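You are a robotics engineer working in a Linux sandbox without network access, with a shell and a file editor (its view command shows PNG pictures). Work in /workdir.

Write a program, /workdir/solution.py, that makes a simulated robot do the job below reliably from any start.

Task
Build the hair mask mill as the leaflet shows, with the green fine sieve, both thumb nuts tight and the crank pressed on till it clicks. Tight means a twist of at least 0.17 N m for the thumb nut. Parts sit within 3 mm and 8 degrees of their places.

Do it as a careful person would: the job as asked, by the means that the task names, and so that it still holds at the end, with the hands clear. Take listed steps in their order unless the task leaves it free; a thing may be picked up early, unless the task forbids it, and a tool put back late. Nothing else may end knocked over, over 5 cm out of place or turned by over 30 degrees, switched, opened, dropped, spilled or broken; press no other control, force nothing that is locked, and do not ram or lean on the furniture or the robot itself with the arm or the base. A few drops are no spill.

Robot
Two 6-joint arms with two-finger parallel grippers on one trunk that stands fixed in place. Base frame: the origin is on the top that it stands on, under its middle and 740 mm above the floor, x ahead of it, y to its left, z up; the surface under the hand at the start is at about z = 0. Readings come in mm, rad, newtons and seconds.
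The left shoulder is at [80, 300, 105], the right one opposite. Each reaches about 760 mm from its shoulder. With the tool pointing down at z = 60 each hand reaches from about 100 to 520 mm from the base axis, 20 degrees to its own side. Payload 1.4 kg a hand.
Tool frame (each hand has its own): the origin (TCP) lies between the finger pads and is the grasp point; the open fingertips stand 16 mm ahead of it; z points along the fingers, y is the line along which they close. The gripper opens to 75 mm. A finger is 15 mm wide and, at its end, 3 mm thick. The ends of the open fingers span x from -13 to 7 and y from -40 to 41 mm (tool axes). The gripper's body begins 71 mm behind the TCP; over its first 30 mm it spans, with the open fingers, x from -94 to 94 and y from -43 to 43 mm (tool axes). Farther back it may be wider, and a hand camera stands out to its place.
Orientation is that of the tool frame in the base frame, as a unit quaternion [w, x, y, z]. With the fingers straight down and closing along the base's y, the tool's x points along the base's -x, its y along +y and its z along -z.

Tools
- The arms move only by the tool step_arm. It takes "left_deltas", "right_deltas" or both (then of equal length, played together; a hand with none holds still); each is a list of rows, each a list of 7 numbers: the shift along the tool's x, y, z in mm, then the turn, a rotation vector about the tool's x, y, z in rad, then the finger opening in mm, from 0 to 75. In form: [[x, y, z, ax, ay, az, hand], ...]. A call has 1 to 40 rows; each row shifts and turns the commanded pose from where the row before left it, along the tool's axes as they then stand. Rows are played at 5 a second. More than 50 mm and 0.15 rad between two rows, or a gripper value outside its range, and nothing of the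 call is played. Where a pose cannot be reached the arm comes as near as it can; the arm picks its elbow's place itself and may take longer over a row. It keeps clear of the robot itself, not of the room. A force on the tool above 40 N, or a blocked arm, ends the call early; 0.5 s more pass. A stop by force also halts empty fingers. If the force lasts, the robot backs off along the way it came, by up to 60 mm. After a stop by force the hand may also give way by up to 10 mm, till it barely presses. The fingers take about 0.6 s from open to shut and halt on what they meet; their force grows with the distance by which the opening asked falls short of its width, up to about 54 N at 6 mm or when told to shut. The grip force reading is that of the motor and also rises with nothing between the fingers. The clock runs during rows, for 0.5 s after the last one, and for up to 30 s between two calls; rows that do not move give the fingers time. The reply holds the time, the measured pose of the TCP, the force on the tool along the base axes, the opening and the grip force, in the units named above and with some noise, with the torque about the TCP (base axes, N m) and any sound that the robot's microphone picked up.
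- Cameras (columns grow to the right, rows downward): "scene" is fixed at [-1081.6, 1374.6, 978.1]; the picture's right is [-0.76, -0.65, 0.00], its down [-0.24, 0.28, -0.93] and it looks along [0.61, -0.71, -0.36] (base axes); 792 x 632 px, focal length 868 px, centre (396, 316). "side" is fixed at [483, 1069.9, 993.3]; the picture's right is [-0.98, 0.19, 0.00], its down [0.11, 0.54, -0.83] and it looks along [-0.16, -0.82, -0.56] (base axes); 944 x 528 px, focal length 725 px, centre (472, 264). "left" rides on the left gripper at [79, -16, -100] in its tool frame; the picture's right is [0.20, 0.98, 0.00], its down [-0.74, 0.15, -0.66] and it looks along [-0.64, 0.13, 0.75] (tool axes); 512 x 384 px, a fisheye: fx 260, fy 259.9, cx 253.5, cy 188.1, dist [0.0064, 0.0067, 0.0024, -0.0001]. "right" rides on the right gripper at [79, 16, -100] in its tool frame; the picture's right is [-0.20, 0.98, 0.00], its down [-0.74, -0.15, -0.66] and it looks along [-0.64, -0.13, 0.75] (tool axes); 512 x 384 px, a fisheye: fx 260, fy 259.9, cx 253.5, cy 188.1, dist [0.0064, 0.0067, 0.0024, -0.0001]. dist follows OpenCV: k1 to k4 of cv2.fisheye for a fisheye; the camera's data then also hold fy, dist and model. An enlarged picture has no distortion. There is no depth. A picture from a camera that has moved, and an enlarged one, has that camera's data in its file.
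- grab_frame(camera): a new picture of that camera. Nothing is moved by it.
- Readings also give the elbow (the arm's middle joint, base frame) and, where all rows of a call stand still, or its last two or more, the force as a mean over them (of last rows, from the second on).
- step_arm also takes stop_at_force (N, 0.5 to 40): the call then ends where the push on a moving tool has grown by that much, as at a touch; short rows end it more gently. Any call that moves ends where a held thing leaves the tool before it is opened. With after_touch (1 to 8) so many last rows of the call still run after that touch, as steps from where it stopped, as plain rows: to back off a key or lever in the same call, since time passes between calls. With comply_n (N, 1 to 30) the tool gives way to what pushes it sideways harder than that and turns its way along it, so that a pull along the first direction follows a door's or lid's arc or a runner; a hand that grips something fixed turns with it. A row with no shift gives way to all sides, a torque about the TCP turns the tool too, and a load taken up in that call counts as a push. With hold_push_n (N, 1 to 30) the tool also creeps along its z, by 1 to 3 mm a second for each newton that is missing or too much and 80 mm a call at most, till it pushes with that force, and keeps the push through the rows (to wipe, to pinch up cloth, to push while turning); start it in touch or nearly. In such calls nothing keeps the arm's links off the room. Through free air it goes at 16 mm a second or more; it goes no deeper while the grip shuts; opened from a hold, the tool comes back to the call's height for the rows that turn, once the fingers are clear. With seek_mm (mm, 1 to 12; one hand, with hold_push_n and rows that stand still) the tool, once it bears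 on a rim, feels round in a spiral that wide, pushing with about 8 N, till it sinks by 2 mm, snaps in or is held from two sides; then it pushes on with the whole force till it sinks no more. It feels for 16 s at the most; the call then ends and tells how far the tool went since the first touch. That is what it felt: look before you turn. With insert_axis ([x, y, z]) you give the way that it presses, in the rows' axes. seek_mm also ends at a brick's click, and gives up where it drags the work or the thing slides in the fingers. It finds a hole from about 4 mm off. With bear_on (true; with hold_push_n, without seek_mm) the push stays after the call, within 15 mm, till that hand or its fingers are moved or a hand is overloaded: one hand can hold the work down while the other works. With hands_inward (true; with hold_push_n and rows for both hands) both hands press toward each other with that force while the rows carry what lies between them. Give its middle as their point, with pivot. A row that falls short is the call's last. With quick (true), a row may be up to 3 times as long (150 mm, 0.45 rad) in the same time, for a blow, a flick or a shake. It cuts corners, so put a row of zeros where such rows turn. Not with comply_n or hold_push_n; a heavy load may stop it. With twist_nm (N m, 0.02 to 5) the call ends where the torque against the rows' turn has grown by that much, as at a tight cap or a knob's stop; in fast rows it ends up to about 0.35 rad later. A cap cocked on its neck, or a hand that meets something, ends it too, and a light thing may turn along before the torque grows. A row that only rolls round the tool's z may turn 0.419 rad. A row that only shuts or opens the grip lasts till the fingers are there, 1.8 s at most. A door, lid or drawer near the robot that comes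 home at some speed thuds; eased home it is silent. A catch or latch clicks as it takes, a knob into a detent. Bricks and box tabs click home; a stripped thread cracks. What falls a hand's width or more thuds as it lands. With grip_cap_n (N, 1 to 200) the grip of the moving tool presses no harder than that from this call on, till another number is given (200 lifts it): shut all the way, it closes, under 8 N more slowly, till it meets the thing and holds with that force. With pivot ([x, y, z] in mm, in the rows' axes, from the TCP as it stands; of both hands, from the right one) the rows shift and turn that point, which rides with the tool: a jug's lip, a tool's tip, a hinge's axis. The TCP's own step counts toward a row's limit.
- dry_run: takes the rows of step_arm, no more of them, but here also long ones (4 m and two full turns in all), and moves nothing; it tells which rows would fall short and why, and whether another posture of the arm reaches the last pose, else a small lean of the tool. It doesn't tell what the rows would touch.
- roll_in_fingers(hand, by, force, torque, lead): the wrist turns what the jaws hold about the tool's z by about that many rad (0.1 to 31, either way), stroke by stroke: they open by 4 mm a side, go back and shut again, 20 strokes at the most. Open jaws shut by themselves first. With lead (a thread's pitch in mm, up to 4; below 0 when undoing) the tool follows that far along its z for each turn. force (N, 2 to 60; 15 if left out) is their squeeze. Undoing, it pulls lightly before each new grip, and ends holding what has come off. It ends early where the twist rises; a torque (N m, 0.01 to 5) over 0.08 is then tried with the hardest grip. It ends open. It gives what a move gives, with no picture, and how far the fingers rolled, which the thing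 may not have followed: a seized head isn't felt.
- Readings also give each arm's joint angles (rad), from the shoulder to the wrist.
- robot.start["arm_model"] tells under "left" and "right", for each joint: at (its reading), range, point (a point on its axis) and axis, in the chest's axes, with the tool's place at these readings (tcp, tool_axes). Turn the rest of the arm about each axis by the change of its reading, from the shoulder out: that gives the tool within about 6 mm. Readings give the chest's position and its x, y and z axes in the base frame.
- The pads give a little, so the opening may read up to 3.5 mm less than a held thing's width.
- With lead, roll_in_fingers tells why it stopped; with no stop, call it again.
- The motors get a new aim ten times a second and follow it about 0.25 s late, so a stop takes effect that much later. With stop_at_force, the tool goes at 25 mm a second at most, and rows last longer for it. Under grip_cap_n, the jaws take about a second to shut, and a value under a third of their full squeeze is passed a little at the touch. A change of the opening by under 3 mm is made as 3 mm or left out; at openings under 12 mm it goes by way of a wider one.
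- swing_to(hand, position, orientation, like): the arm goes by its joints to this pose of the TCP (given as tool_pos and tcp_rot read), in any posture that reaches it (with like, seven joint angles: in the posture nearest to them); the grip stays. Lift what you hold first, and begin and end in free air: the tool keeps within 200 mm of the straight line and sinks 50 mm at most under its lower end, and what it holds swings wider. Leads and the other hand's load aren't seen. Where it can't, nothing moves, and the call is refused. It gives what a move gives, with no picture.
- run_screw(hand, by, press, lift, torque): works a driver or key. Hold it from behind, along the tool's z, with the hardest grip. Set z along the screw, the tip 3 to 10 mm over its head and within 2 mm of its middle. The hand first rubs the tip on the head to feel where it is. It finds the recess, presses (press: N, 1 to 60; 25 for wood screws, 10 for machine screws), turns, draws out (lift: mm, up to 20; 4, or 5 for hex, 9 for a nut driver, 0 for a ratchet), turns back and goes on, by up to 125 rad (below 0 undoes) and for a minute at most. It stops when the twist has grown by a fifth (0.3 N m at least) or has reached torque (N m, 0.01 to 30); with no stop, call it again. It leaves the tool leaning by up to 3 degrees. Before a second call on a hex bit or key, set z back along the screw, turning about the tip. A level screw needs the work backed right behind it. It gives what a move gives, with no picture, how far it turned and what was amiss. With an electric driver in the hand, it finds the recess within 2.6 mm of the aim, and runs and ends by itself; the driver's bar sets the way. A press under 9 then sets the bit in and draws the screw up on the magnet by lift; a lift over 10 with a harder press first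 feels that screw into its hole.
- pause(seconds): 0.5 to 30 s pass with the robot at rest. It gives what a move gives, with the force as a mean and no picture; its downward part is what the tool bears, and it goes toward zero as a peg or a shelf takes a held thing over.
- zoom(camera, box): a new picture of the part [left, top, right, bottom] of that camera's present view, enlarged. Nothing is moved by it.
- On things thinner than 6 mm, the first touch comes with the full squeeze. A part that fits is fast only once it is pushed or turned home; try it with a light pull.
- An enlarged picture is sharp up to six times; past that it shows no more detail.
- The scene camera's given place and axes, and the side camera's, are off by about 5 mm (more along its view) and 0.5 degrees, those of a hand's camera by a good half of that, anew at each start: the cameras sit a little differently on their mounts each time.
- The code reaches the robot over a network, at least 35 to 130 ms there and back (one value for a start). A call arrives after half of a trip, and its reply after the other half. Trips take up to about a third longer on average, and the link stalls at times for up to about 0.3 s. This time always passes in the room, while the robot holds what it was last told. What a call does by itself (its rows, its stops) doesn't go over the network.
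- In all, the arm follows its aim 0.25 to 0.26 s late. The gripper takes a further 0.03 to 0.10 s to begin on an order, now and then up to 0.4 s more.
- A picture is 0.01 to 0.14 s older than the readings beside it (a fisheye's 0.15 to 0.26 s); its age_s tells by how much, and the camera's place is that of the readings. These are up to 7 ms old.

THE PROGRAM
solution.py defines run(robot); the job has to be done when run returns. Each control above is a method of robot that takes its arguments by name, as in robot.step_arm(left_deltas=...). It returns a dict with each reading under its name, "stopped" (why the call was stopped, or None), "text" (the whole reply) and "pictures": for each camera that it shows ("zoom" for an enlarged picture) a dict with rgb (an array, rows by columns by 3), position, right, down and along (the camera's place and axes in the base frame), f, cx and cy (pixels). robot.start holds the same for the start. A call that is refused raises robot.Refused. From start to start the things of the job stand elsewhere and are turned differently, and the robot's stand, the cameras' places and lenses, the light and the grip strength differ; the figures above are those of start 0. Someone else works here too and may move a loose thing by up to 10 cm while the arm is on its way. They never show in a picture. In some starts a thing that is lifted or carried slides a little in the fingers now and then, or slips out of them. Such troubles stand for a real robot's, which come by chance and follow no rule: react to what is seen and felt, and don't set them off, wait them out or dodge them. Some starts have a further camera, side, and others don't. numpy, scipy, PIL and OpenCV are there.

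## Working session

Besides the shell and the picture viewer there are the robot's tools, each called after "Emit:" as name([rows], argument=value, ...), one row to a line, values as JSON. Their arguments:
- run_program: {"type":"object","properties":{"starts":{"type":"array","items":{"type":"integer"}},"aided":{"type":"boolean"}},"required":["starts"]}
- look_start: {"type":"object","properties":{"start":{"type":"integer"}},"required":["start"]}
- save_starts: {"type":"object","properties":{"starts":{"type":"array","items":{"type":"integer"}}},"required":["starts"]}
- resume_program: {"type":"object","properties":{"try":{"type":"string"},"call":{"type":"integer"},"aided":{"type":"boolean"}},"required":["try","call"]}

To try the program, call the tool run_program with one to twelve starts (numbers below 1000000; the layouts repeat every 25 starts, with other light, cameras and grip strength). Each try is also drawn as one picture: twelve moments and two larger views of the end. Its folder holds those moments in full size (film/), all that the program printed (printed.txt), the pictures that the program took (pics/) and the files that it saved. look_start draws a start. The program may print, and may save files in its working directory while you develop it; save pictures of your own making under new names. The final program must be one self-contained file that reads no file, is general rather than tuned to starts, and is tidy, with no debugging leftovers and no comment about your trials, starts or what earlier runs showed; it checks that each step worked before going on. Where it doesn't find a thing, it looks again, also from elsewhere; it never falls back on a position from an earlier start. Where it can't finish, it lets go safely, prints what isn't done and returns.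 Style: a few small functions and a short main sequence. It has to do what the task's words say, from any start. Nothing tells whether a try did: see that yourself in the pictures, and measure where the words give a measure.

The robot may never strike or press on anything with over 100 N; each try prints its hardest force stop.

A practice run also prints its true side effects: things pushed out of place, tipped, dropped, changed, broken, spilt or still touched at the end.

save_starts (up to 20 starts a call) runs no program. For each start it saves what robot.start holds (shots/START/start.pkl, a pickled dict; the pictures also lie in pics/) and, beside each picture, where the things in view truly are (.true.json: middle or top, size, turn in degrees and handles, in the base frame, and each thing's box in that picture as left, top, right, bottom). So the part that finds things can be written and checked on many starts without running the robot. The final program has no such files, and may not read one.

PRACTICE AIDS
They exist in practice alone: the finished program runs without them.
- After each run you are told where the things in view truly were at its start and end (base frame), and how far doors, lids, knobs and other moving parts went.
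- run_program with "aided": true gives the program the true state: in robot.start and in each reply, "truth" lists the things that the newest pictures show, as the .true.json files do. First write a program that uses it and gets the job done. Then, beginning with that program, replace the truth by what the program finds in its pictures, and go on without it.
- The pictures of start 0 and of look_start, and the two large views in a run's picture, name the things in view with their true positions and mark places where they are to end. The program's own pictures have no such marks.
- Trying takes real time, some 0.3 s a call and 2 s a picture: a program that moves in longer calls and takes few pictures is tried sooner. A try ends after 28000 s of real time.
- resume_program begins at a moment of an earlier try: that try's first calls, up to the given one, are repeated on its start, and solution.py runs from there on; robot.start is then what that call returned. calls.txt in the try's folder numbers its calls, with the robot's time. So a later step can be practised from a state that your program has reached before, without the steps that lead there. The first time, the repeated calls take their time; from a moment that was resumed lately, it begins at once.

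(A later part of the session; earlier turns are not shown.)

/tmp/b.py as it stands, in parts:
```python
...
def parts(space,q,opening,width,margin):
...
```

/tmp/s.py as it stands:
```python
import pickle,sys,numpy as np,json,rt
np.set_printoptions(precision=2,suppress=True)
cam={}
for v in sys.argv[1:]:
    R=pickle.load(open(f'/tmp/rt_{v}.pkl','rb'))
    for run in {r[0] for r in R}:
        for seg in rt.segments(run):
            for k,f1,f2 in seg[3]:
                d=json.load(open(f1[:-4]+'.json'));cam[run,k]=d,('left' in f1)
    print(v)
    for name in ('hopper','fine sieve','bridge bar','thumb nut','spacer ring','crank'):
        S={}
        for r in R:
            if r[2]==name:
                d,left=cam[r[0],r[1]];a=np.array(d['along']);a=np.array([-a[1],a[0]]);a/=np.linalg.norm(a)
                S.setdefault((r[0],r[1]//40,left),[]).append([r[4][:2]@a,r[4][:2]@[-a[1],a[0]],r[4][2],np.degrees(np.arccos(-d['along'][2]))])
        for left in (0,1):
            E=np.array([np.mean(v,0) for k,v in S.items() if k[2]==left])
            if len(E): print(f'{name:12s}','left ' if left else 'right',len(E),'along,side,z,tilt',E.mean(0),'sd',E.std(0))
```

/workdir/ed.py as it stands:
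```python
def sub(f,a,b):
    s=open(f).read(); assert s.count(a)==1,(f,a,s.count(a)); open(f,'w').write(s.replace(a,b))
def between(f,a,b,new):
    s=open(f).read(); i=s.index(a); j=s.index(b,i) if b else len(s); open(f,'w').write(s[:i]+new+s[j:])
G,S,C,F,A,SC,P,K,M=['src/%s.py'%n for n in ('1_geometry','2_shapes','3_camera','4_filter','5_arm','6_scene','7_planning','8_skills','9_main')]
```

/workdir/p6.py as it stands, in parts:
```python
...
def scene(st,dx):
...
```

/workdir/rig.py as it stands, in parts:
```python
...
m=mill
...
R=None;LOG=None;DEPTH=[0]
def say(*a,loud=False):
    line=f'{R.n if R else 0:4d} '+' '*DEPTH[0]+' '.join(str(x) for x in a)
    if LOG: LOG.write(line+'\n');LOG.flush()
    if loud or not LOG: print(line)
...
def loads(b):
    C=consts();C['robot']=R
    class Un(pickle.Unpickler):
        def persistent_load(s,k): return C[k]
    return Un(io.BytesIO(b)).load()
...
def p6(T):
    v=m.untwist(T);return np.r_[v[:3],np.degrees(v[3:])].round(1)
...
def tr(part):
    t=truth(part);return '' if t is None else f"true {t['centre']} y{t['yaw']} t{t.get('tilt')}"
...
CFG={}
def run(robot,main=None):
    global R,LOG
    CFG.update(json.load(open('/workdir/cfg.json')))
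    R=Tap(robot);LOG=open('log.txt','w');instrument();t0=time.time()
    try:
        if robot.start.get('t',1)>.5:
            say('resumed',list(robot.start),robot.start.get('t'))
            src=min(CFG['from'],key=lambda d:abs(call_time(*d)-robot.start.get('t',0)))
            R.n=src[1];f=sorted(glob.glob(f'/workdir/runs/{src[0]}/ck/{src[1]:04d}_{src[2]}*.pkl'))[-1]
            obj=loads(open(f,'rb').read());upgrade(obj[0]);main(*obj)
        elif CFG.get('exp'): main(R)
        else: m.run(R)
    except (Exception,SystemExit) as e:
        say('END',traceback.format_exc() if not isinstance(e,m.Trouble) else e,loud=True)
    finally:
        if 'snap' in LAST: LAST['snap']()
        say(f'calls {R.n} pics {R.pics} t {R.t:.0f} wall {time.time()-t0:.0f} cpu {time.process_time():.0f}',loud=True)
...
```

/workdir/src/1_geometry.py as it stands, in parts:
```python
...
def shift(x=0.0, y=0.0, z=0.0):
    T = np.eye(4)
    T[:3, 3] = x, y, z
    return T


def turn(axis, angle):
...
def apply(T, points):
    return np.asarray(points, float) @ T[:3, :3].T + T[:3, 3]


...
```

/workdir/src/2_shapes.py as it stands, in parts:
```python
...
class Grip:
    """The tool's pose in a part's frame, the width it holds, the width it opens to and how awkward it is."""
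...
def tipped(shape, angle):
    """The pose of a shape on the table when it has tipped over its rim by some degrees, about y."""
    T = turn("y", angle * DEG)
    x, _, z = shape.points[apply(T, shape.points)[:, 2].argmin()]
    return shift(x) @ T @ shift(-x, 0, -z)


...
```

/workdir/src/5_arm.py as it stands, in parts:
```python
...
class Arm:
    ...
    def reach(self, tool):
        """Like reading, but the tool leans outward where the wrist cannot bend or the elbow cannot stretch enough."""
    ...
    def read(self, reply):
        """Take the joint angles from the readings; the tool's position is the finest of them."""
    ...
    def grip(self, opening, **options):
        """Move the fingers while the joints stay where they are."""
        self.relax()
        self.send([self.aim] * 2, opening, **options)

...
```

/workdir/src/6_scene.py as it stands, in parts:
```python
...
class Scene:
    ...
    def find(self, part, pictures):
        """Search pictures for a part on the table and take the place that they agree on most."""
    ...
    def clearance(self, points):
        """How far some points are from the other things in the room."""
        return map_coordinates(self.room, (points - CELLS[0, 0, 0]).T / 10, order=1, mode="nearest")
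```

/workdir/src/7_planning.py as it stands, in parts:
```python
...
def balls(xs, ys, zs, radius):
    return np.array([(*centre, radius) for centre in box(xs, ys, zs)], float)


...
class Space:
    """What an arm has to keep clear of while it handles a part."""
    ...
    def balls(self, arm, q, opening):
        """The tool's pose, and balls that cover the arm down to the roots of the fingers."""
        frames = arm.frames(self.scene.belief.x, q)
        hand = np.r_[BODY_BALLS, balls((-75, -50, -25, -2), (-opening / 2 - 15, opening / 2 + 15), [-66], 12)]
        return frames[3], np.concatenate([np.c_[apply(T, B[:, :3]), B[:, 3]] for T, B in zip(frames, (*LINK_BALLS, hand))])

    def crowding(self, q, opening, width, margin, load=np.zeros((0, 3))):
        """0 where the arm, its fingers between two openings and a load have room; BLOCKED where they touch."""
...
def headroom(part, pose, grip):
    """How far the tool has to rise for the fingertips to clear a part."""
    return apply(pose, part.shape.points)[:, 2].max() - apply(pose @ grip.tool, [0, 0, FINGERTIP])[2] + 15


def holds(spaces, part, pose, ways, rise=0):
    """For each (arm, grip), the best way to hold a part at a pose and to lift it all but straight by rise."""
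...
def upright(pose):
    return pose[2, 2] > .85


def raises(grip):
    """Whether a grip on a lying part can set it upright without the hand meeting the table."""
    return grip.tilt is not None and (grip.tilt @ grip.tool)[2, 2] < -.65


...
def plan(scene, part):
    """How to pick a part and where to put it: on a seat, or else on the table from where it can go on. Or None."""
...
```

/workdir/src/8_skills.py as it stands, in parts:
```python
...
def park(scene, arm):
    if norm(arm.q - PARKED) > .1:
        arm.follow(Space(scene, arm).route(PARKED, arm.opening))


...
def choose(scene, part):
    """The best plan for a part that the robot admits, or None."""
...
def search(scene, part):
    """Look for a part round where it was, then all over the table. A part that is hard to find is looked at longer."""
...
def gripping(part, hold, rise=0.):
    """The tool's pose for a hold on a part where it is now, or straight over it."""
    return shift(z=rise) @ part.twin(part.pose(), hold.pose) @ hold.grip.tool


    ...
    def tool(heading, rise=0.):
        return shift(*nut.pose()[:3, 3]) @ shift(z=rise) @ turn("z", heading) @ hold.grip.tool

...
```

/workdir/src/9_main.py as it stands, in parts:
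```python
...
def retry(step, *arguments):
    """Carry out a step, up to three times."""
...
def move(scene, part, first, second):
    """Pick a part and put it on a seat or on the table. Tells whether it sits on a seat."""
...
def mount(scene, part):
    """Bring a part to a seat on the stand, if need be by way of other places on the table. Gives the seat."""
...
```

```bash
cd /workdir && sed -n '135,400p' runs/044_start232/log.txt | grep -v "follow\|route\|anchor\|False \[0.0\]" | cut -c1-240; ls runs/044_start232/ov
```

```text
 340 find crank True [ 422. -137.   10.] true [417.0, -161.0, 10.0] y-60.0 t90 7.8s
 340 plan thumb nut left z[ 0.16 -0.06 -0.98] y[0.36 0.93 0.  ] at [382. 114.  -0.] c0.1 -> left z[ 0.12 -0.12 -0.99] y[0.71 0.71 0.  ] at [327.  57. 130.] c0.2 0.8s
 342 PICK thumb nut true [387.0, 114.0, 7.0] y127.0 t180
 347   obs thumb nut True [0.53, 0.54] 110 move [-0.5  1.2 -2.2] [ 0.2 -0.3  3.8] 0.2s
 347   obs thumb nut True [0.61] 110 move [-0.  -0.   0.1] [ 0.  -0.  -0.7] 0.1s
 347  find thumb nut True [380. 114.  14.] true [387.0, 114.0, 7.0] y127.0 t180 1.5s
 347 TROUBLE in pick the thumb nut is not where it was
 347 >> Trying again: the thumb nut is not where it was.
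 347 RECOVER thumb nut true [387.0, 114.0, 7.0] y127.0 t180
 349  grip 40.4 -> 40.0 0.1
 350 plan thumb nut NONE 0.7s
 350 SEARCH thumb nut 
 357   obs thumb nut True [0.46, 0.54] 88 move [-0.6  0.9  0.9] [-0.1 -0.   0.7] 0.2s
 357   obs thumb nut True [0.6] 82 move [ 1.  -3.5 -1.6] [ 0.  -0.2 -1.7] 0.0s
 357  find thumb nut True [383. 114.  -0.] true [387.0, 114.0, 7.0] y127.0 t180 1.7s
 357 plan thumb nut right z[ 0.25 -0.06 -0.97] y[-0.22 -0.97 -0.  ] at [383. 114.  -0.] c1.1 -> right z[-0.07  0.25 -0.97] y[ 0.97  0.26 -0.  ] at [328. -63. 130.] c0.7 0.9s
 361 PICK thumb nut true [387.0, 114.0, 7.0] y127.0 t180
 367   obs thumb nut True [0.58, 0.62] 113 move [-0.3  0.6 -3.9] [-0.2  0.3  0.4] 0.2s
 367   obs thumb nut True [0.62] 114 move [-0. -0.  0.] [ 0.   0.  -0.7] 0.1s
 367  find thumb nut True [384. 112.  14.] true [387.0, 114.0, 7.0] y127.0 t180 1.0s
 367 TROUBLE in pick the thumb nut is not where it was
 367 >> Trying again: the thumb nut is not where it was.
 367 RECOVER thumb nut true [387.0, 114.0, 7.0] y127.0 t180
 369  grip 40.4 -> 40.0 0.2
 370 plan thumb nut NONE 0.8s
 370 SEARCH thumb nut 
 394   obs thumb nut True [0.47, 0.54] 90 move [-0.4  1.5  0.8] [0.  0.  0.5] 0.1s
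 394   obs thumb nut True [0.45] 37 move [-1.8 -0.3  0.2] [ 0.   0.2 -0.4] 0.0s
 394   obs thumb nut True [0.76] 82 move [ 1.  -1.8 -0.9] [0.  0.1 0. ] 0.0s
 394   obs thumb nut False [0.23] 50 move [-0.9  0.5  0.1] [-0.  -0.1  0. ] 0.0s
 394  find thumb nut True [382. 115.  -0.] true [387.0, 114.0, 7.0] y127.0 t180 2.4s
 394 plan thumb nut left z[ 0.17  0.02 -0.98] y[-0.11  0.99 -0.  ] at [382. 115.  -0.] c1.0 -> left z[ 0.12 -0.12 -0.99] y[0.71 0.71 0.  ] at [327.  57. 130.] c0.2 0.8s
 398 PICK thumb nut true [387.0, 114.0, 7.0] y127.0 t180
 402   obs thumb nut True [0.5, 0.6] 110 move [-2.6  0.8 -3.3] [ 0.2 -0.4  6.9] 0.2s
 402   obs thumb nut True [0.62] 109 move [-0.1 -0.   0.2] [-0.   0.  -0.5] 0.1s
 402  find thumb nut True [380. 113.  14.] true [387.0, 114.0, 7.0] y127.0 t180 1.2s
 402 TROUBLE in pick the thumb nut is not where it was
 402 >> Trying again: the thumb nut is not where it was.
 402 RECOVER thumb nut true [387.0, 114.0, 7.0] y127.0 t180
 404  grip 40.4 -> 40.0 0.0
 406 plan thumb nut NONE 0.7s
 406 SEARCH thumb nut 
 443   obs thumb nut True [0.62, 0.65] 121 move [ 1.1 -0.6 -0.5] [-0.  -0.   0.5] 0.2s
 443   obs thumb nut True [0.42] 114 move [-0.8 -0.3  0.3] [-0.   0.  -1.6] 0.1s
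 443   obs thumb nut True [0.54] 110 move [-0.2 -0.2 -0.2] [-0.  -0.  -0.8] 0.0s
 443   obs thumb nut False [0.23] 39 move [ 0.  0. -0.] [-0. -0. -0.] 0.0s
 443   obs thumb nut False [0.16] 56 move [-0.  0.  0.] [-0. -0. -0.] 0.0s
 443   obs thumb nut True [0.5] 110 move [-2.6 -1.3 -1.2] [-0.1  0.1 -1.5] 0.1s
 443   obs thumb nut True [0.43] 110 move [-0.5 -1.6 -0.3] [0.1 0.1 0.8] 0.0s
 443  find thumb nut True [382. 113.  14.] true [387.0, 114.0, 7.0] y127.0 t180 3.5s
 443 plan thumb nut NONE 0.8s
 446 RESULT thumb nut 
 446 calls 446 pics 20 t 688 wall 369 cpu 83
0000.jpg
0347.jpg
0349.jpg
0367.jpg
0369.jpg
0402.jpg
0404.jpg
```

```bash
cd /workdir && ls runs/044_start232/ck | head -30; cat > /tmp/v.py <<'E'
import rig,glob,sys,numpy as np,cv2,itertools
from rig import m
class Fake: n=0;truth=None
rig.R=Fake()
scene,part,*_=rig.loads(open(glob.glob(f'runs/044*/ck/0347*recover*')[0],'rb').read())
print(rig.p6(part.pose()))
spaces={a:m.Space(scene,a,part) for a in scene.arms}
pose=part.pose()
for g in part.kind.tumbles[::2]:
    T=pose@g.tool
    tips=m.apply(T,m.box((-6,7),(-20,20),[m.FINGERTIP]))
    print(np.degrees(np.arccos(-g.tool[2,2])).round(), 'tipz',tips[:,2].min().round(1),m.raises(g))
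print({(k[0].name,np.degrees(np.arccos(-k[1].tool[2,2])).round()):round(h.cost,1) for k,h in m.holds(spaces,part,pose,list(itertools.product(scene.arms,part.kind.tumbles))).items()})
E
./r /tmp/v.py
```

```text
0342_pick.pkl
0347_recover.pkl
0350_search.pkl
0361_pick.pkl
0367_recover.pkl
0370_search.pkl
0398_pick.pkl
0402_recover.pkl
0406_search.pkl
[380.1 113.9  14.    5.  179.9  -0. ]
48.0 tipz 3.7 True
56.0 tipz 2.8 True
64.0 tipz 1.9 True
78.0 tipz 0.5 False
91.0 tipz -0.5 False
106.0 tipz -1.3 False
134.0 tipz -1.6 False
142.0 tipz -1.3 False
{}
```

```bash
cd /workdir && cat > /tmp/e.py <<'E'
from ed import *
between(S,'''    slants = (short + angles[0]) / 2''','''@dataclass(eq=False)
class Kind''','''    ways = [(more, 4) for more in (-8, 0, 8, 22, 35, 50)] + [(78, -1), (86, -1)] * (180 in angles)
    tools = [shift(z=height) @ turn("y", np.pi - ((short + angles[0]) / 2 + np.sign(short) * more) * DEG)
             @ turn("z", roll) @ shift(z=depth - FINGERTIP) for more, depth in ways for roll in (0, np.pi)]
    return {"falls": tuple(tipped(shape, angle) for angle in angles),
            "tumbles": [Grip(tool, width, min(width + 18, 75), 0., tipped(shape, short)) for tool in tools]}


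''')
E
./r /tmp/e.py; cat >> /tmp/v.py <<'E'
import time;t=time.time()
r=m.plan(scene,part);print(time.time()-t)
for h in r or (): print(h.arm.name,rig.p6(h.pose),(h.pose@h.grip.tool)[:3,2],h.cost)
E
./r /tmp/v.py
```

```text
[380.1 113.9  14.    5.  179.9  -0. ]
48.0 tipz 3.7 True
56.0 tipz 2.8 True
64.0 tipz 1.9 True
78.0 tipz 0.5 False
91.0 tipz -0.5 False
106.0 tipz -1.3 False
134.0 tipz 1.9 False
142.0 tipz 2.6 False
{('right', np.float64(134.0)): np.float64(0.9), ('right', np.float64(142.0)): np.float64(0.7), ('left', np.float64(134.0)): np.float64(0.8), ('left', np.float64(142.0)): np.float64(0.4)}
8.06143856048584
left [380.1 113.9  14.  172.5 -51.4   0. ] [ 0.6  -0.39 -0.69] 0.8041766065619464
left [ 251.   143.5   11.2  110.4   29.6 -110.4] [-0.6  -0.35 -0.72] 1.3781665941830443
```

```bash
cd /workdir && sed -i 's/            R.n=src\[1\];f=sorted/            CFG["src"]=src;R.n=src[1];f=sorted/' rig.py && cat > exp.py <<'E'
import rig
from rig import m,say
import numpy as np
DEG=np.pi/180
def main(scene,*obj):
    src=rig.CFG['src']
    if src[2]=='fallen': return fallen(scene,obj[0],src[3])
    part=obj[0]
    if src[2]=='recover': m.retry(m.recover,scene,*obj)
    for p in scene.parts[scene.parts.index(part):][:src[3]]: m.mount(scene,p)
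def fallen(scene,pics,parts):
    for p in scene.parts[1:]:
        p.fallen=True;p.place=None;scene.find(p,pics)
    for i in parts:
        part=scene.parts[i]
        try:
            for _ in range(7):
                if part.place is None: m.search(scene,part)
                part.near=part.pose()[:3,3]
                holds=m.choose(scene,part)
                if holds is None: part.place=None;continue
                if holds[1].seat is not None:
                    if not m.move(scene,part,holds[0],holds[0]) and part.place is not None and m.upright(part.pose()) and part.gap(part.pose(),holds[0].pose)<15: break
                else: m.move(scene,part,*holds)
        except m.Trouble as e: say('gave up',e,loud=True)
        for a in scene.arms: m.park(scene,a)
        rig.R.grab_frame(camera='scene')
        say('RESULT',part.kind.name,rig.tr(part),loud=True)
E
ls runs/040_start236/ck | tail; echo '{"skip":1,"keep":1,"from":[["041_start232",340,"fallen",[7]],["041_start218",334,"fallen",[8]],["040_start236",225,"recover",1]]}' > cfg.json; for r in 041_start232:340 041_start218:334 040_start236:225; do grep "^ *${r#*:} " runs/${r%:*}/calls.txt | cut -c1-100; done
```

```text
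0174_fit_on.pkl
0179_thread.pkl
0195_lower_home.pkl
0201_mount5.pkl
0206_pick.pkl
0222_fit_on.pkl
0225_recover.pkl
0228_search.pkl
0291_search.pkl
0353_search.pkl
340 466.3 s step_arm
334 479.9 s step_arm
225 340.6 s swing_to
```

Emit:
resume_program(try="041_start232", call=340, aided=true)

```text
start 232: the program ran to its end; ended at 602 s after 88 calls; force stops 0; side effects: none; picture: runs/045_start232/film.png
truly, at the start (base frame, mm): catch cup middle [157.0, 3.0, 29.0], turned -150.0 degrees; mill hopper middle [461.0, -352.0, 23.0], turned -83.0 degrees; fine sieve middle [227.0, -303.0, 13.0], turned -98.0 degrees; mill paddle middle [349.0, -429.0, 36.0], turned -53.0 degrees; bridge bar middle [453.0, 62.0, 5.0], turned -132.0 degrees; spacer ring middle [281.0, -371.0, 5.0], turned -90.0 degrees; thumb nut middle [355.0, 133.0, 7.0], turned -7.0 degrees; thumb nut middle [427.0, 216.0, 7.0], turned 64.0 degrees; crank middle [449.0, -78.0, 10.0], turned -91.0 degrees; thumb screw middle [396.0, 298.0, 16.0], turned -90.0 degrees; yellow comb row middle [411.0, 361.0, 21.0], turned -90.0 degrees; red comb row middle [411.0, 397.0, 21.0], turned -90.0 degrees; blue comb row middle [411.0, 433.0, 21.0], turned -90.0 degrees; brush back middle [291.0, 412.0, 16.0], turned -90.0 degrees; green comb row middle [411.0, 469.0, 21.0], turned -90.0 degrees; coarse sieve middle [266.0, -152.0, 13.0], turned -90.0 degrees
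truly, at the end (base frame, mm): catch cup middle [218.0, -63.0, 27.0], turned -143.0 degrees; mill hopper middle [401.0, -248.0, 23.0], turned -28.0 degrees; fine sieve middle [235.0, -299.0, 13.0], turned -96.0 degrees; mill paddle middle [349.0, -427.0, 36.0], turned -66.0 degrees; bridge bar middle [410.0, 56.0, 5.0], turned -98.0 degrees; spacer ring middle [396.0, -259.0, 5.0], turned 118.0 degrees; thumb nut middle [247.0, 139.0, 7.0], turned 120.0 degrees; thumb nut middle [418.0, 155.0, 7.0], turned 52.0 degrees; crank middle [417.0, -161.0, 10.0], turned -60.0 degrees; brush back middle [291.0, 412.0, 16.0], turned -90.0 degrees; thumb screw middle [396.0, 298.0, 16.0], turned -90.0 degrees; yellow comb row middle [411.0, 361.0, 21.0], turned -90.0 degrees; coarse sieve middle [266.0, -152.0, 13.0], turned -90.0 degrees; red comb row middle [411.0, 397.0, 21.0], turned -90.0 degrees; blue comb row middle [411.0, 433.0, 21.0], turned -90.0 degrees; green comb row middle [411.0, 469.0, 21.0], turned -90.0 degrees
 347 >> Trying again: the thumb nut is not where it was.
 428 RESULT thumb nut true [247.0, 139.0, 7.0] y120.0 t0
 428 calls 428 pics 27 t 602 wall 294 cpu 79
```

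Emit:
resume_program(try="040_start236", call=225, aided=true)

```text
start 236: the program ran to its end; ended at 491 s after 120 calls; force stops 1, the hardest at 45 N; side effects: none; picture: runs/046_start236/film.png
truly, at the start (base frame, mm): catch cup middle [425.0, -405.0, 29.0], turned -35.0 degrees; mill hopper middle [205.0, -86.0, 23.0], turned 88.0 degrees; fine sieve middle [302.0, 90.0, 13.0], turned 179.0 degrees; mill paddle middle [199.0, -392.0, 36.0], turned -10.0 degrees; bridge bar middle [435.0, -44.0, 5.0], turned 98.0 degrees; spacer ring middle [410.0, -277.0, 5.0], turned 99.0 degrees; thumb nut middle [355.0, -266.0, 7.0], turned 165.0 degrees; thumb nut middle [390.0, 123.0, 7.0], turned 164.0 degrees; crank middle [545.0, 79.0, 10.0], turned -119.0 degrees; red comb row middle [411.0, 297.0, 21.0], turned -90.0 degrees; yellow comb row middle [411.0, 261.0, 21.0], turned -90.0 degrees; blue comb row middle [411.0, 333.0, 21.0], turned -90.0 degrees; green comb row middle [411.0, 369.0, 21.0], turned -90.0 degrees; thumb screw middle [396.0, 198.0, 16.0], turned -90.0 degrees; brush back middle [291.0, 312.0, 16.0], turned -90.0 degrees; coarse sieve middle [266.0, -252.0, 13.0], turned -90.0 degrees
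truly, at the end (base frame, mm): catch cup middle [332.0, -102.0, 43.0], turned 48.0 degrees; mill hopper middle [332.0, -101.0, 97.0], turned 90.0 degrees; fine sieve middle [332.0, -101.0, 90.0], turned 145.0 degrees; mill paddle middle [333.0, -105.0, 116.0], turned 28.0 degrees; bridge bar middle [331.0, -101.0, 125.0], turned 90.0 degrees; spacer ring middle [410.0, -277.0, 5.0], turned 99.0 degrees; thumb nut middle [355.0, -266.0, 7.0], turned 165.0 degrees; thumb nut middle [390.0, 123.0, 7.0], turned 164.0 degrees; crank middle [545.0, 79.0, 10.0], turned -119.0 degrees; mill stand middle [331.0, -102.0, 70.0], turned -90.0 degrees; coarse sieve middle [266.0, -252.0, 13.0], turned -90.0 degrees; leaflet middle [630.0, -187.0, 133.0], turned -90.0 degrees; brush back middle [291.0, 312.0, 16.0], turned -90.0 degrees; thumb screw middle [396.0, 198.0, 16.0], turned -90.0 degrees; red comb row middle [411.0, 297.0, 21.0], turned -90.0 degrees; blue comb row middle [411.0, 333.0, 21.0], turned -90.0 degrees
 244  >> Trying again: the right arm was stopped: stopped in row 14 (right hand): the force on the tool passed its limit at 45 N (the readings are from after the stop); the commanded pose is now the measured one.
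 345 calls 345 pics 50 t 490 wall 367 cpu 44
```

Emit:
resume_program(try="041_start218", call=334, aided=true)

```text
start 218: the program ran to its end; ended at 573 s after 64 calls; force stops 0; side effects: none; picture: runs/047_start218/film.png
truly, at the start (base frame, mm): catch cup middle [393.0, -245.0, 29.0], turned 171.0 degrees; mill hopper middle [408.0, -379.0, 23.0], turned -39.0 degrees; fine sieve middle [446.0, -3.0, 13.0], turned -50.0 degrees; bridge bar middle [179.0, 66.0, 5.0], turned 158.0 degrees; spacer ring middle [191.0, -496.0, 5.0], turned -67.0 degrees; thumb nut middle [374.0, 86.0, 7.0], turned -72.0 degrees; thumb nut middle [426.0, -151.0, 7.0], turned 85.0 degrees; crank middle [192.0, -90.0, 10.0], turned -71.0 degrees; red comb row middle [411.0, 297.0, 21.0], turned -90.0 degrees; yellow comb row middle [411.0, 261.0, 21.0], turned -90.0 degrees; blue comb row middle [411.0, 333.0, 21.0], turned -90.0 degrees; green comb row middle [411.0, 369.0, 21.0], turned -90.0 degrees; thumb screw middle [396.0, 198.0, 16.0], turned -90.0 degrees; brush back middle [291.0, 312.0, 16.0], turned -90.0 degrees; coarse sieve middle [266.0, -252.0, 13.0], turned -90.0 degrees; mill stand middle [331.0, -102.0, 70.0], turned -90.0 degrees
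truly, at the end (base frame, mm): 
 398 RESULT spacer ring true [347.0, -316.0, 5.0] y-163.0 t179
 398 calls 398 pics 17 t 573 wall 223 cpu 83
```

```bash
cd /workdir && grep -v "route\|anchor\|False \[0.0\]" runs/046_start236/log.txt | cut -c1-260 | head -70
```

```text
   0 resumed ['stopped', 'text', 't', 'left_tool_pos', 'left_tcp_rot', 'left_wrist_force', 'left_torque', 'left_gripper_width', 'left_grip_force', 'left_joint angles', 'left_elbow', 'right_tool_pos', 'right_tcp_rot', 'right_wrist_force', 'right_torque', 'right
 225 RECOVER bridge bar true [372.0, -91.0, 19.0] y109.0 t0
 227  grip 0 -> 0.0 10.5
 229  grip 42 -> 42.3 0.0
 230  follow left [-0.72  0.64  0.79  1.18 -0.3   0.63] err [ 0.1 -0.1  0.5 -0.7  0.1  0.1] F [-9.6, 8.2, -7.9] T [-0.06, -0.08, 0.0]
 230 MOUNT bridge bar t=348 cpu=1 ([331.0, -106.0, 116.0], 30.0) ([331.0, -102.0, 70.0], -90.0)
 230  SEARCH bridge bar 
 233   follow left [-0.26 -0.06  1.73  1.24 -0.58 -1.93] err [-0.2  0.4  0.2  0.1  0.3 -0.2] F [5.0, -1.2, 2.5] T [0.14, -0.13, -0.01]
 236   follow left [ 0.  -0.6  1.4  1.4  0.   0. ] err [-0.  -0.4 -0.1 -0.5  0.3 -0.2] F [1.7, -3.6, -5.9] T [-0.08, -0.18, 0.04]
 238   follow right [-0.05 -0.24  1.72  1.37  0.66  0.82] err [ 0.7  0.5 -0.   1.  -0.5 -0.8] F [1.7, 0.0, 3.9] T [-0.18, 0.04, -0.01]
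 239    obs bridge bar True [0.68, 0.83] 209 move [ 0.3 -0.9 -9.3] [ 1.5 -0.1  1. ] 0.5s
 239    obs bridge bar True [0.37] 37 move [1.3 2.  1.1] [-0.3  2.3  0.2] 0.1s
 239   find bridge bar True [373. -93.   8.] true [372.0, -91.0, 19.0] y109.0 t0 0.8s
 239  plan bridge bar right z[-0.16  0.39 -0.91] y[ 0.94  0.33 -0.02] at [373. -93.   8.] c9.2 -> right z[-0.    0.45 -0.89] y[ 1. -0. -0.] at [ 331. -104.  120.] c4.5 0.8s
 241  PICK bridge bar true [372.0, -91.0, 19.0] y109.0 t0
 243      !! step_arm ['stopped in row 14 (right hand): the force on the tool passed its limit at 45 N (the readings are from after the stop); the commanded pose is now the measured one'] ['stops so far', 'stopped in row 14 (right hand)']
 244     TROUBLE in send the right arm was stopped: stopped in row 14 (right hand): the force on the tool passed its limit at 45 N (the readings are from after the stop); the commanded pose is now the measured one
 244  >> Trying again: the right arm was stopped: stopped in row 14 (right hand): the force on the tool passed its limit at 45 N (the readings are from after the stop); the commanded pose is now the measured one.
 244  RECOVER bridge bar true [372.0, -91.0, 19.0] y109.0 t0
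 246   grip 42 -> 41.8 0.1
 247   follow right [0.09 0.09 1.43 1.43 0.51 1.14] err [ 0.1 -0.4  0.3 -0.5  0.   0. ] F [-7.1, 0.5, -6.5] T [0.0, -0.1, 0.0]
 247  plan bridge bar right z[-0.21  0.55 -0.81] y[ 0.94  0.33 -0.02] at [373. -93.   8.] c14.8 -> right z[-0.    0.62 -0.79] y[ 1. -0. -0.] at [ 331. -104.  120.] c4.6 0.9s
 249  PICK bridge bar true [372.0, -91.0, 19.0] y109.0 t0
 251   follow right [0.13 0.55 1.67 1.1  0.61 1.31] err [ 0.1 -0.2 -0.4 -0.1  1.5  0.3] F [0.2, -1.4, 3.3] T [0.05, 0.03, 0.04]
 253    obs bridge bar True [0.63, 0.88] 290 move [  0.3   2.2 -15.1] [2.9 0.4 1.2] 0.8s
 253    obs bridge bar True [0.81] 288 move [ 0.   0.1 -0.3] [-0.2 -0.2  0. ] 0.3s
 253   find bridge bar True [371. -91.  15.] true [372.0, -91.0, 19.0] y109.0 t0 1.6s
 254   follow right [0.13 0.59 1.68 1.09 0.64 1.31] err [-0.  -0.2  0.3 -0.4 -0.1  0. ] F [-1.1, -0.2, 3.4] T [-0.04, 0.1, -0.08]
 256   obs bridge bar True [0.82] 589 move [ 0.8  2.  -0.1] [ 0.1  0.  -0.3] 0.1s
 257   follow right [0.12 0.6  1.68 1.08 0.64 1.31] err [ 0.2 -0.3  0.2 -0.2 -0.   0. ] F [-0.3, 1.5, 3.4] T [-0.03, 0.06, 0.0]
 257   settle 1.27 -> 1.27 in 0
 259   grip 0 -> 23.2 32.1
 261   follow right [0.13 0.56 1.65 1.14 0.64 1.31] err [ 0.   1.  -0.3  0.  -0.  -0. ] F [-0.8, -0.2, -3.6] T [0.06, -0.1, -0.04]
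 263   obs bridge bar True [0.83] 437 move [ 0.1 -0.4 -0.7] [ 0.  -0.1 -0.2] 0.1s
 264   follow right [0.13 0.74 1.36 1.25 0.64 1.31] err [-0.1 -0.2  0.2 -0.  -0.1  0.3] F [-10.2, -1.8, -1.0] T [0.03, -0.12, 0.03]
 264  FIT_ON bridge bar true [418.0, -85.0, 35.0] y108.0 t1
 266   follow right [ 0.09 -0.01  1.85  1.25  0.66  1.68] err [-0.   0.8  0.  -0.2 -0.6  0.1] F [-1.1, 0.4, 0.6] T [-0.11, -0.06, 0.03]
 268   obs bridge bar True [0.83] 437 move [-0. -0.  0.] [0.1 0.  0. ] 0.1s
 268   obs MILL True [0.54] 682 move [ 1.1 -0.7  0.2] [ 0.1  0.  -0. ] 0.4s
 268   obs stand True [0.51] 188 move [ 0.  0. -0.] [-0. -0. -0.] 0.2s
 268   obs hopper True [0.77] 272 move [ 0.6 -0.5 -0.3] [0.3 0.1 0. ] 0.1s
 268   obs fine sieve True [0.42] 132 move [ 0.8 -0.7 -0.3] [ 0. -0. -0.] 0.1s
 268   obs paddle False [0.27] 72 move [0. 0. 0.] [0. 0. 0.] 0.1s
 269   follow right [ 0.09 -0.01  1.88  1.21  0.66  1.68] err [ 0.1 -0.2  0.   0.2 -0.5  0.1] F [5.6, -1.2, 2.2] T [-0.17, 0.0, 0.06]
 269   THREAD bridge bar true [331.0, -103.0, 161.0] y90.0 t2
 271    obs bridge bar True [0.83] 437 move [-0. -0.  0.] [0.1 0.  0. ] 0.1s
 271    obs MILL True [0.53] 562 move [-0.4 -0.5  0. ] [-0.   0.   0.1] 0.4s
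 271    obs stand True [0.58] 156 move [-0.   0.1  0.1] [-0. -0.  0.] 0.2s
 271    obs hopper True [0.72] 214 move [-0.4 -0.6 -0.5] [-0.   0.1  0.1] 0.1s
 271    obs fine sieve True [0.35] 120 move [ 0.  -0.2 -0.1] [ 0. -0.  0.] 0.1s
 271    obs paddle False [0.26] 74 move [0. 0. 0.] [0. 0. 0.] 0.1s
 276    settle 2.04 -> 0.70 in 5
 278    obs bridge bar True [0.82] 439 move [-0.  0.  0.] [ 0. -0.  0.] 0.1s
 278    obs MILL True [0.56] 688 move [0.6 0.2 0.3] [ 0.  -0.1 -0.1] 0.4s
 278    obs stand True [0.54] 170 move [0.1 0.1 0.1] [ 0. -0.  0.] 0.2s
 278    obs hopper True [0.74] 280 move [-0.  -0.2 -0.3] [ 0.1 -0.  -0.1] 0.1s
 278    obs fine sieve True [0.39] 140 move [-0.  -0.1 -0.1] [ 0. -0.  0.] 0.1s
 278    obs paddle True [0.38] 126 move [0.2 0.3 0. ] [-0.1 -0.1 -2.2] 0.1s
 278    rel bridge bar [-0.4  2.1 34.1  1.4 -0.1  0.1] true [330.0, -102.0, 158.0] y90.0 t1
 279    follow right [0.09 0.04 1.88 1.21 0.66 1.68] err [-0.1 -0.5  0.  -0.   1.6 -0. ] F [-3.2, 0.3, 0.9] T [-0.02, 0.04, -0.02]
 282    obs bridge bar True [0.82] 437 move [-0.  0. -0.] [ 0. -0.  0.] 0.1s
 282    obs MILL True [0.54] 690 move [0.5 0.2 0.4] [-0. -0. -0.] 0.4s
 282    obs stand True [0.46] 202 move [ 0.1 -0.  -0.1] [0. 0. 0.] 0.2s
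 282    obs hopper True [0.72] 266 move [ 0.1  0.3 -0.1] [ 0.1  0.  -0. ] 0.1s
 282    obs fine sieve True [0.36] 124 move [-0.  -0.1  0. ] [-0. -0.  0.] 0.1s
 282    obs paddle True [0.36] 98 move [-0.1  0.1  0.1] [-0.   0.  -0.4] 0.1s
 282    rel bridge bar [ 4.5  1.3 33.8  3.3 -2.4  0.2] true [330.0, -97.0, 157.0] y90.0 t3
 283    follow right [0.09 0.02 1.88 1.22 0.71 1.68] err [ 0.1  0.2 -0.  -0.  -0.   0.1] F [2.9, 0.2, -0.9] T [0.04, 0.02, -0.01]
 285    obs bridge bar True [0.82] 435 move [-0.  0. -0.] [0. 0. 0.] 0.1s
 285    obs MILL True [0.56] 674 move [ 0.1 -0.1 -0. ] [0. 0. 0.] 0.4s
```

View /workdir/runs/046_start236/film.png

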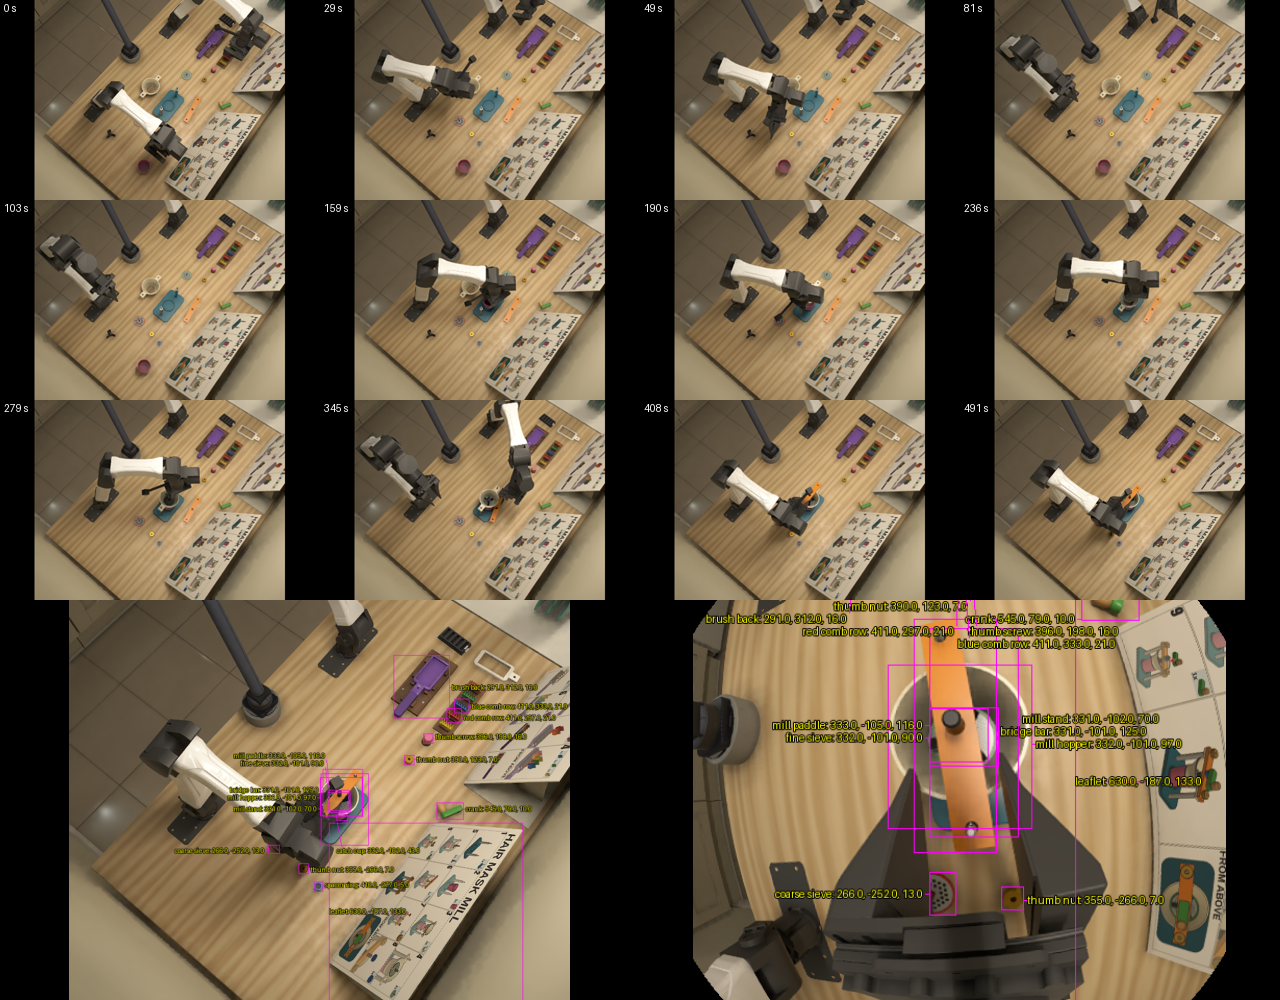

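```bash
cd /workdir && cat > /tmp/v.py <<'E'
import rig,glob,sys,numpy as np,cv2,itertools,json
from rig import m
class Fake:
    n=0;truth=None
    class Refused(Exception): pass
    def dry_run(s,**k): return {'text':''}
rig.R=Fake()
scene,part,hold=rig.loads(open(glob.glob(f'runs/046*/ck/0241*pick*')[0],'rb').read())
arm=hold.arm
goal=arm.reach(m.gripping(part,hold,m.headroom(part,hold.pose,hold.grip)))
sp=m.Space(scene,arm)
route=sp.route(goal,42)
print(arm.q,np.array(route))
path=[q for a,b in zip([arm.q,*route],route) if m.norm(a-b) for q in m.between(a,b,.07)]
for q in path:
    tool,B=sp.balls(arm,q,42)
    d=sp.tree.query(B[:,:3])[0]-B[:,3]
    print(q,tool[:3,3].round(),round(sp.crowding(q,42,42,25),1),d.min().round(1),d.argmin(),(scene.clearance(B[:,:3])-B[:,3]).min().round())
s2,*_=rig.loads(open(glob.glob(f'runs/046*/ck/0244*recover*')[0],'rb').read())
a=s2.arms[0];print(a.q,a.pose()[:3,3]);tool,B=sp.balls(arm,a.q,42);d=sp.tree.query(B[:,:3])[0]-B[:,3];print(d.min(),d.argmin(),sp.crowding(a.q,42,42,25))
E
./r /tmp/v.py; sed -n '243,245p' runs/046_start236/calls.txt | cut -c1-300; grep "^\[24[0-9]" runs/046_start236/sends.txt | cut -c1-400
```

```text
[-0.04 -0.23  1.72  1.39  0.65  0.81] [[-0.04 -0.38  1.72  1.39  0.65  0.81]
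 [ 0.2   0.48  1.67  1.09  0.43  1.41]
 [ 0.2   0.48  1.67  1.09  0.43  1.41]]
[-0.04 -0.28  1.72  1.39  0.65  0.81] [ 274. -184.  263.] 0.0 173.3 39 120.0
[-0.04 -0.33  1.72  1.39  0.65  0.81] [ 266. -183.  272.] 0.0 183.3 39 118.0
[-0.04 -0.38  1.72  1.39  0.65  0.81] [ 257. -183.  281.] 0.0 193.3 37 115.0
[-0.02 -0.33  1.72  1.37  0.64  0.84] [ 269. -181.  273.] 0.0 182.3 39 118.0
[-0.01 -0.28  1.71  1.35  0.63  0.88] [ 281. -179.  265.] 0.0 171.0 39 120.0
[ 0.   -0.23  1.71  1.33  0.61  0.91] [ 292. -177.  255.] 0.0 159.5 39 123.0
[ 0.02 -0.18  1.71  1.32  0.6   0.95] [ 303. -174.  244.] 0.0 147.9 39 124.0
[ 0.03 -0.13  1.71  1.3   0.59  0.98] [ 313. -171.  233.] 0.0 135.9 41 122.0
[ 0.04 -0.08  1.7   1.28  0.57  1.02] [ 323. -168.  221.] 0.0 123.1 41 108.0
[ 0.06 -0.03  1.7   1.26  0.56  1.06] [ 332. -164.  209.] 0.0 110.2 41 95.0
[0.07 0.02 1.7  1.25 0.55 1.09] [ 341. -161.  195.] 0.0 97.1 41 82.0
[0.09 0.07 1.69 1.23 0.54 1.13] [ 349. -157.  181.] 0.5 83.9 43 70.0
[0.1  0.12 1.69 1.21 0.52 1.16] [ 356. -153.  167.] 1.3 69.7 43 59.0
[0.11 0.17 1.69 1.19 0.51 1.2 ] [ 363. -149.  152.] 1.3 55.4 43 48.0
[0.13 0.22 1.69 1.18 0.5  1.23] [ 369. -145.  136.] 2.8 41.4 43 39.0
[0.14 0.28 1.68 1.16 0.48 1.27] [ 374. -141.  119.] 3.0 28.1 43 30.0
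[0.15 0.33 1.68 1.14 0.47 1.3 ] [ 378. -137.  103.] 3.3 17.3 43 22.0
[0.17 0.38 1.68 1.12 0.46 1.34] [ 381. -133.   85.] 4.6 12.3 43 15.0
[0.18 0.43 1.67 1.1  0.45 1.38] [ 383. -129.   68.] 6.4 6.7 43 6.0
[0.2  0.48 1.67 1.09 0.43 1.41] [ 385. -125.   50.] 6.9 9.2 43 -1.0
[0.09 0.05 1.65 1.25 0.51 1.16] [ 352.19 -156.64  197.03]
96.11026406865798 41 0.0
243 374.9 s step_arm
244 375.9 s swing_to
245 376.9 s step_arm
[245, "right", [0.0923071186529468, 0.049611134573417634, 1.6476435946823687, 1.2416537649269177, 0.5170314898054076, 1.1576324069562582], [0.09294798029747804, 0.05187814759311124, 1.6528486633243784, 1.2415706570638745, 0.5148564848438587, 1.1409028751321546], [1.3, 0.7, -0.9], [-0.03, -0.06, 0.04], 41.8, [[-0.00578946066384152, -0.016088794277973106, -0.019675193740114984, -0.02023566122898578,
[246, "right", [0.0923071186529468, 0.049611134573417634, 1.6476435946823687, 1.2416537649269177, 0.5170314898054076, 1.1576324069562582], [0.09290631925140866, 0.05171268429949888, 1.6527056415903856, 1.2415224052797875, 0.514659399315454, 1.1428180611843015], [-0.3, 0.2, -1.6], [-0.04, -0.03, 0.04], 41.8, [[-0.00578946066384152, -0.016088794277973106, -0.019675193740114984, -0.02023566122898578,
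[247, "right", [0.09316306471245789, 0.09968561712634372, 1.4113680644263247, 1.4373277661975932, 0.5168054659674025, 1.1452006167523694], [0.09425265959468948, 0.08049164035368093, 1.4357697427712806, 1.418930330398486, 0.5149962903488314, 1.1431539677270226], [-7.1, 0.5, -6.5], [0.0, -0.1, 0.0], 41.8, [[-0.00578946066384152, -0.016088794277973106, -0.019675193740114984, -0.02023566122898578, -0.
```

```bash
cd /workdir && cat > /tmp/v.py <<'E'
import rig,glob,sys,numpy as np,cv2,itertools,json
from rig import m
class Fake:
    n=0;truth=None
    class Refused(Exception): pass
    def dry_run(s,**k): return {'text':''}
rig.R=Fake()
def near(sp,q,opening=42,width=42):
    tool,B=sp.balls(sp.arm,q,opening)
    X = m.apply(m.inv(tool), sp.points[abs(sp.points - tool[:3, 3]).max(1) < 100])
    X[:, 1] = abs(X[:, 1]) - np.clip(abs(X[:, 1]) - 1, width / 2, opening / 2)
    return min((X @ E[:, :3].T + E[:, 3]).max(1).min(initial=99) for E in m.FINGER_PLANES),(sp.tree.query(B[:,:3])[0]-B[:,3]).min()
for n in('0241','0249'):
  scene,part,hold=rig.loads(open(glob.glob(f'runs/046*/ck/{n}*pick*')[0],'rb').read())
  arm=hold.arm
  goal=arm.reach(m.gripping(part,hold,m.headroom(part,hold.pose,hold.grip)))
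  sp=m.Space(scene,arm)
  back=arm.reach(arm.pose(None,goal)@m.shift(z=-80))
  for route in (sp.route(goal,42),[back-.3*m.SHOULDER,back,goal]):
    path=[q for a,b in zip([arm.q,*route],route) if m.norm(a-b) for q in m.between(a,b,.07)]
    print(sum(sp.crowding(q,42,42,25) for q in path),np.array([near(sp,q) for q in path[-14:]]).round().T)
E
./r /tmp/v.py
```

```text
30.223371737615068 [[ 99.  67.  54.  41.  28.  14.   9.   9.   1.   1.   5.   4.   3.   4.]
 [148. 136. 123. 110.  97.  84.  70.  55.  41.  28.  17.  12.   7.   9.]]
45.25933007505306 [[ 54.  49.  42.  39.  30.  16.  17.  18.  18.  15.  13.  11.   7.   4.]
 [125. 122. 107.  92.  78.  66.  55.  47.  39.  32.  24.  17.  12.   9.]]
24.4458496514061 [[ 99.  99.  99.  99.  81.  50.  44.  27.  19.   3.   2.   8.   6.   4.]
 [209. 191. 172. 153. 135. 116.  98.  80.  62.  45.  31.  23.  14.  15.]]
59.3883024525321 [[ 48.  46.  42.  37.  31.  22.  28.  27.  23.  19.  15.  13.   9.   4.]
 [121. 116. 103.  91.  81.  73.  66.  56.  46.  37.  29.  23.  18.  15.]]
```

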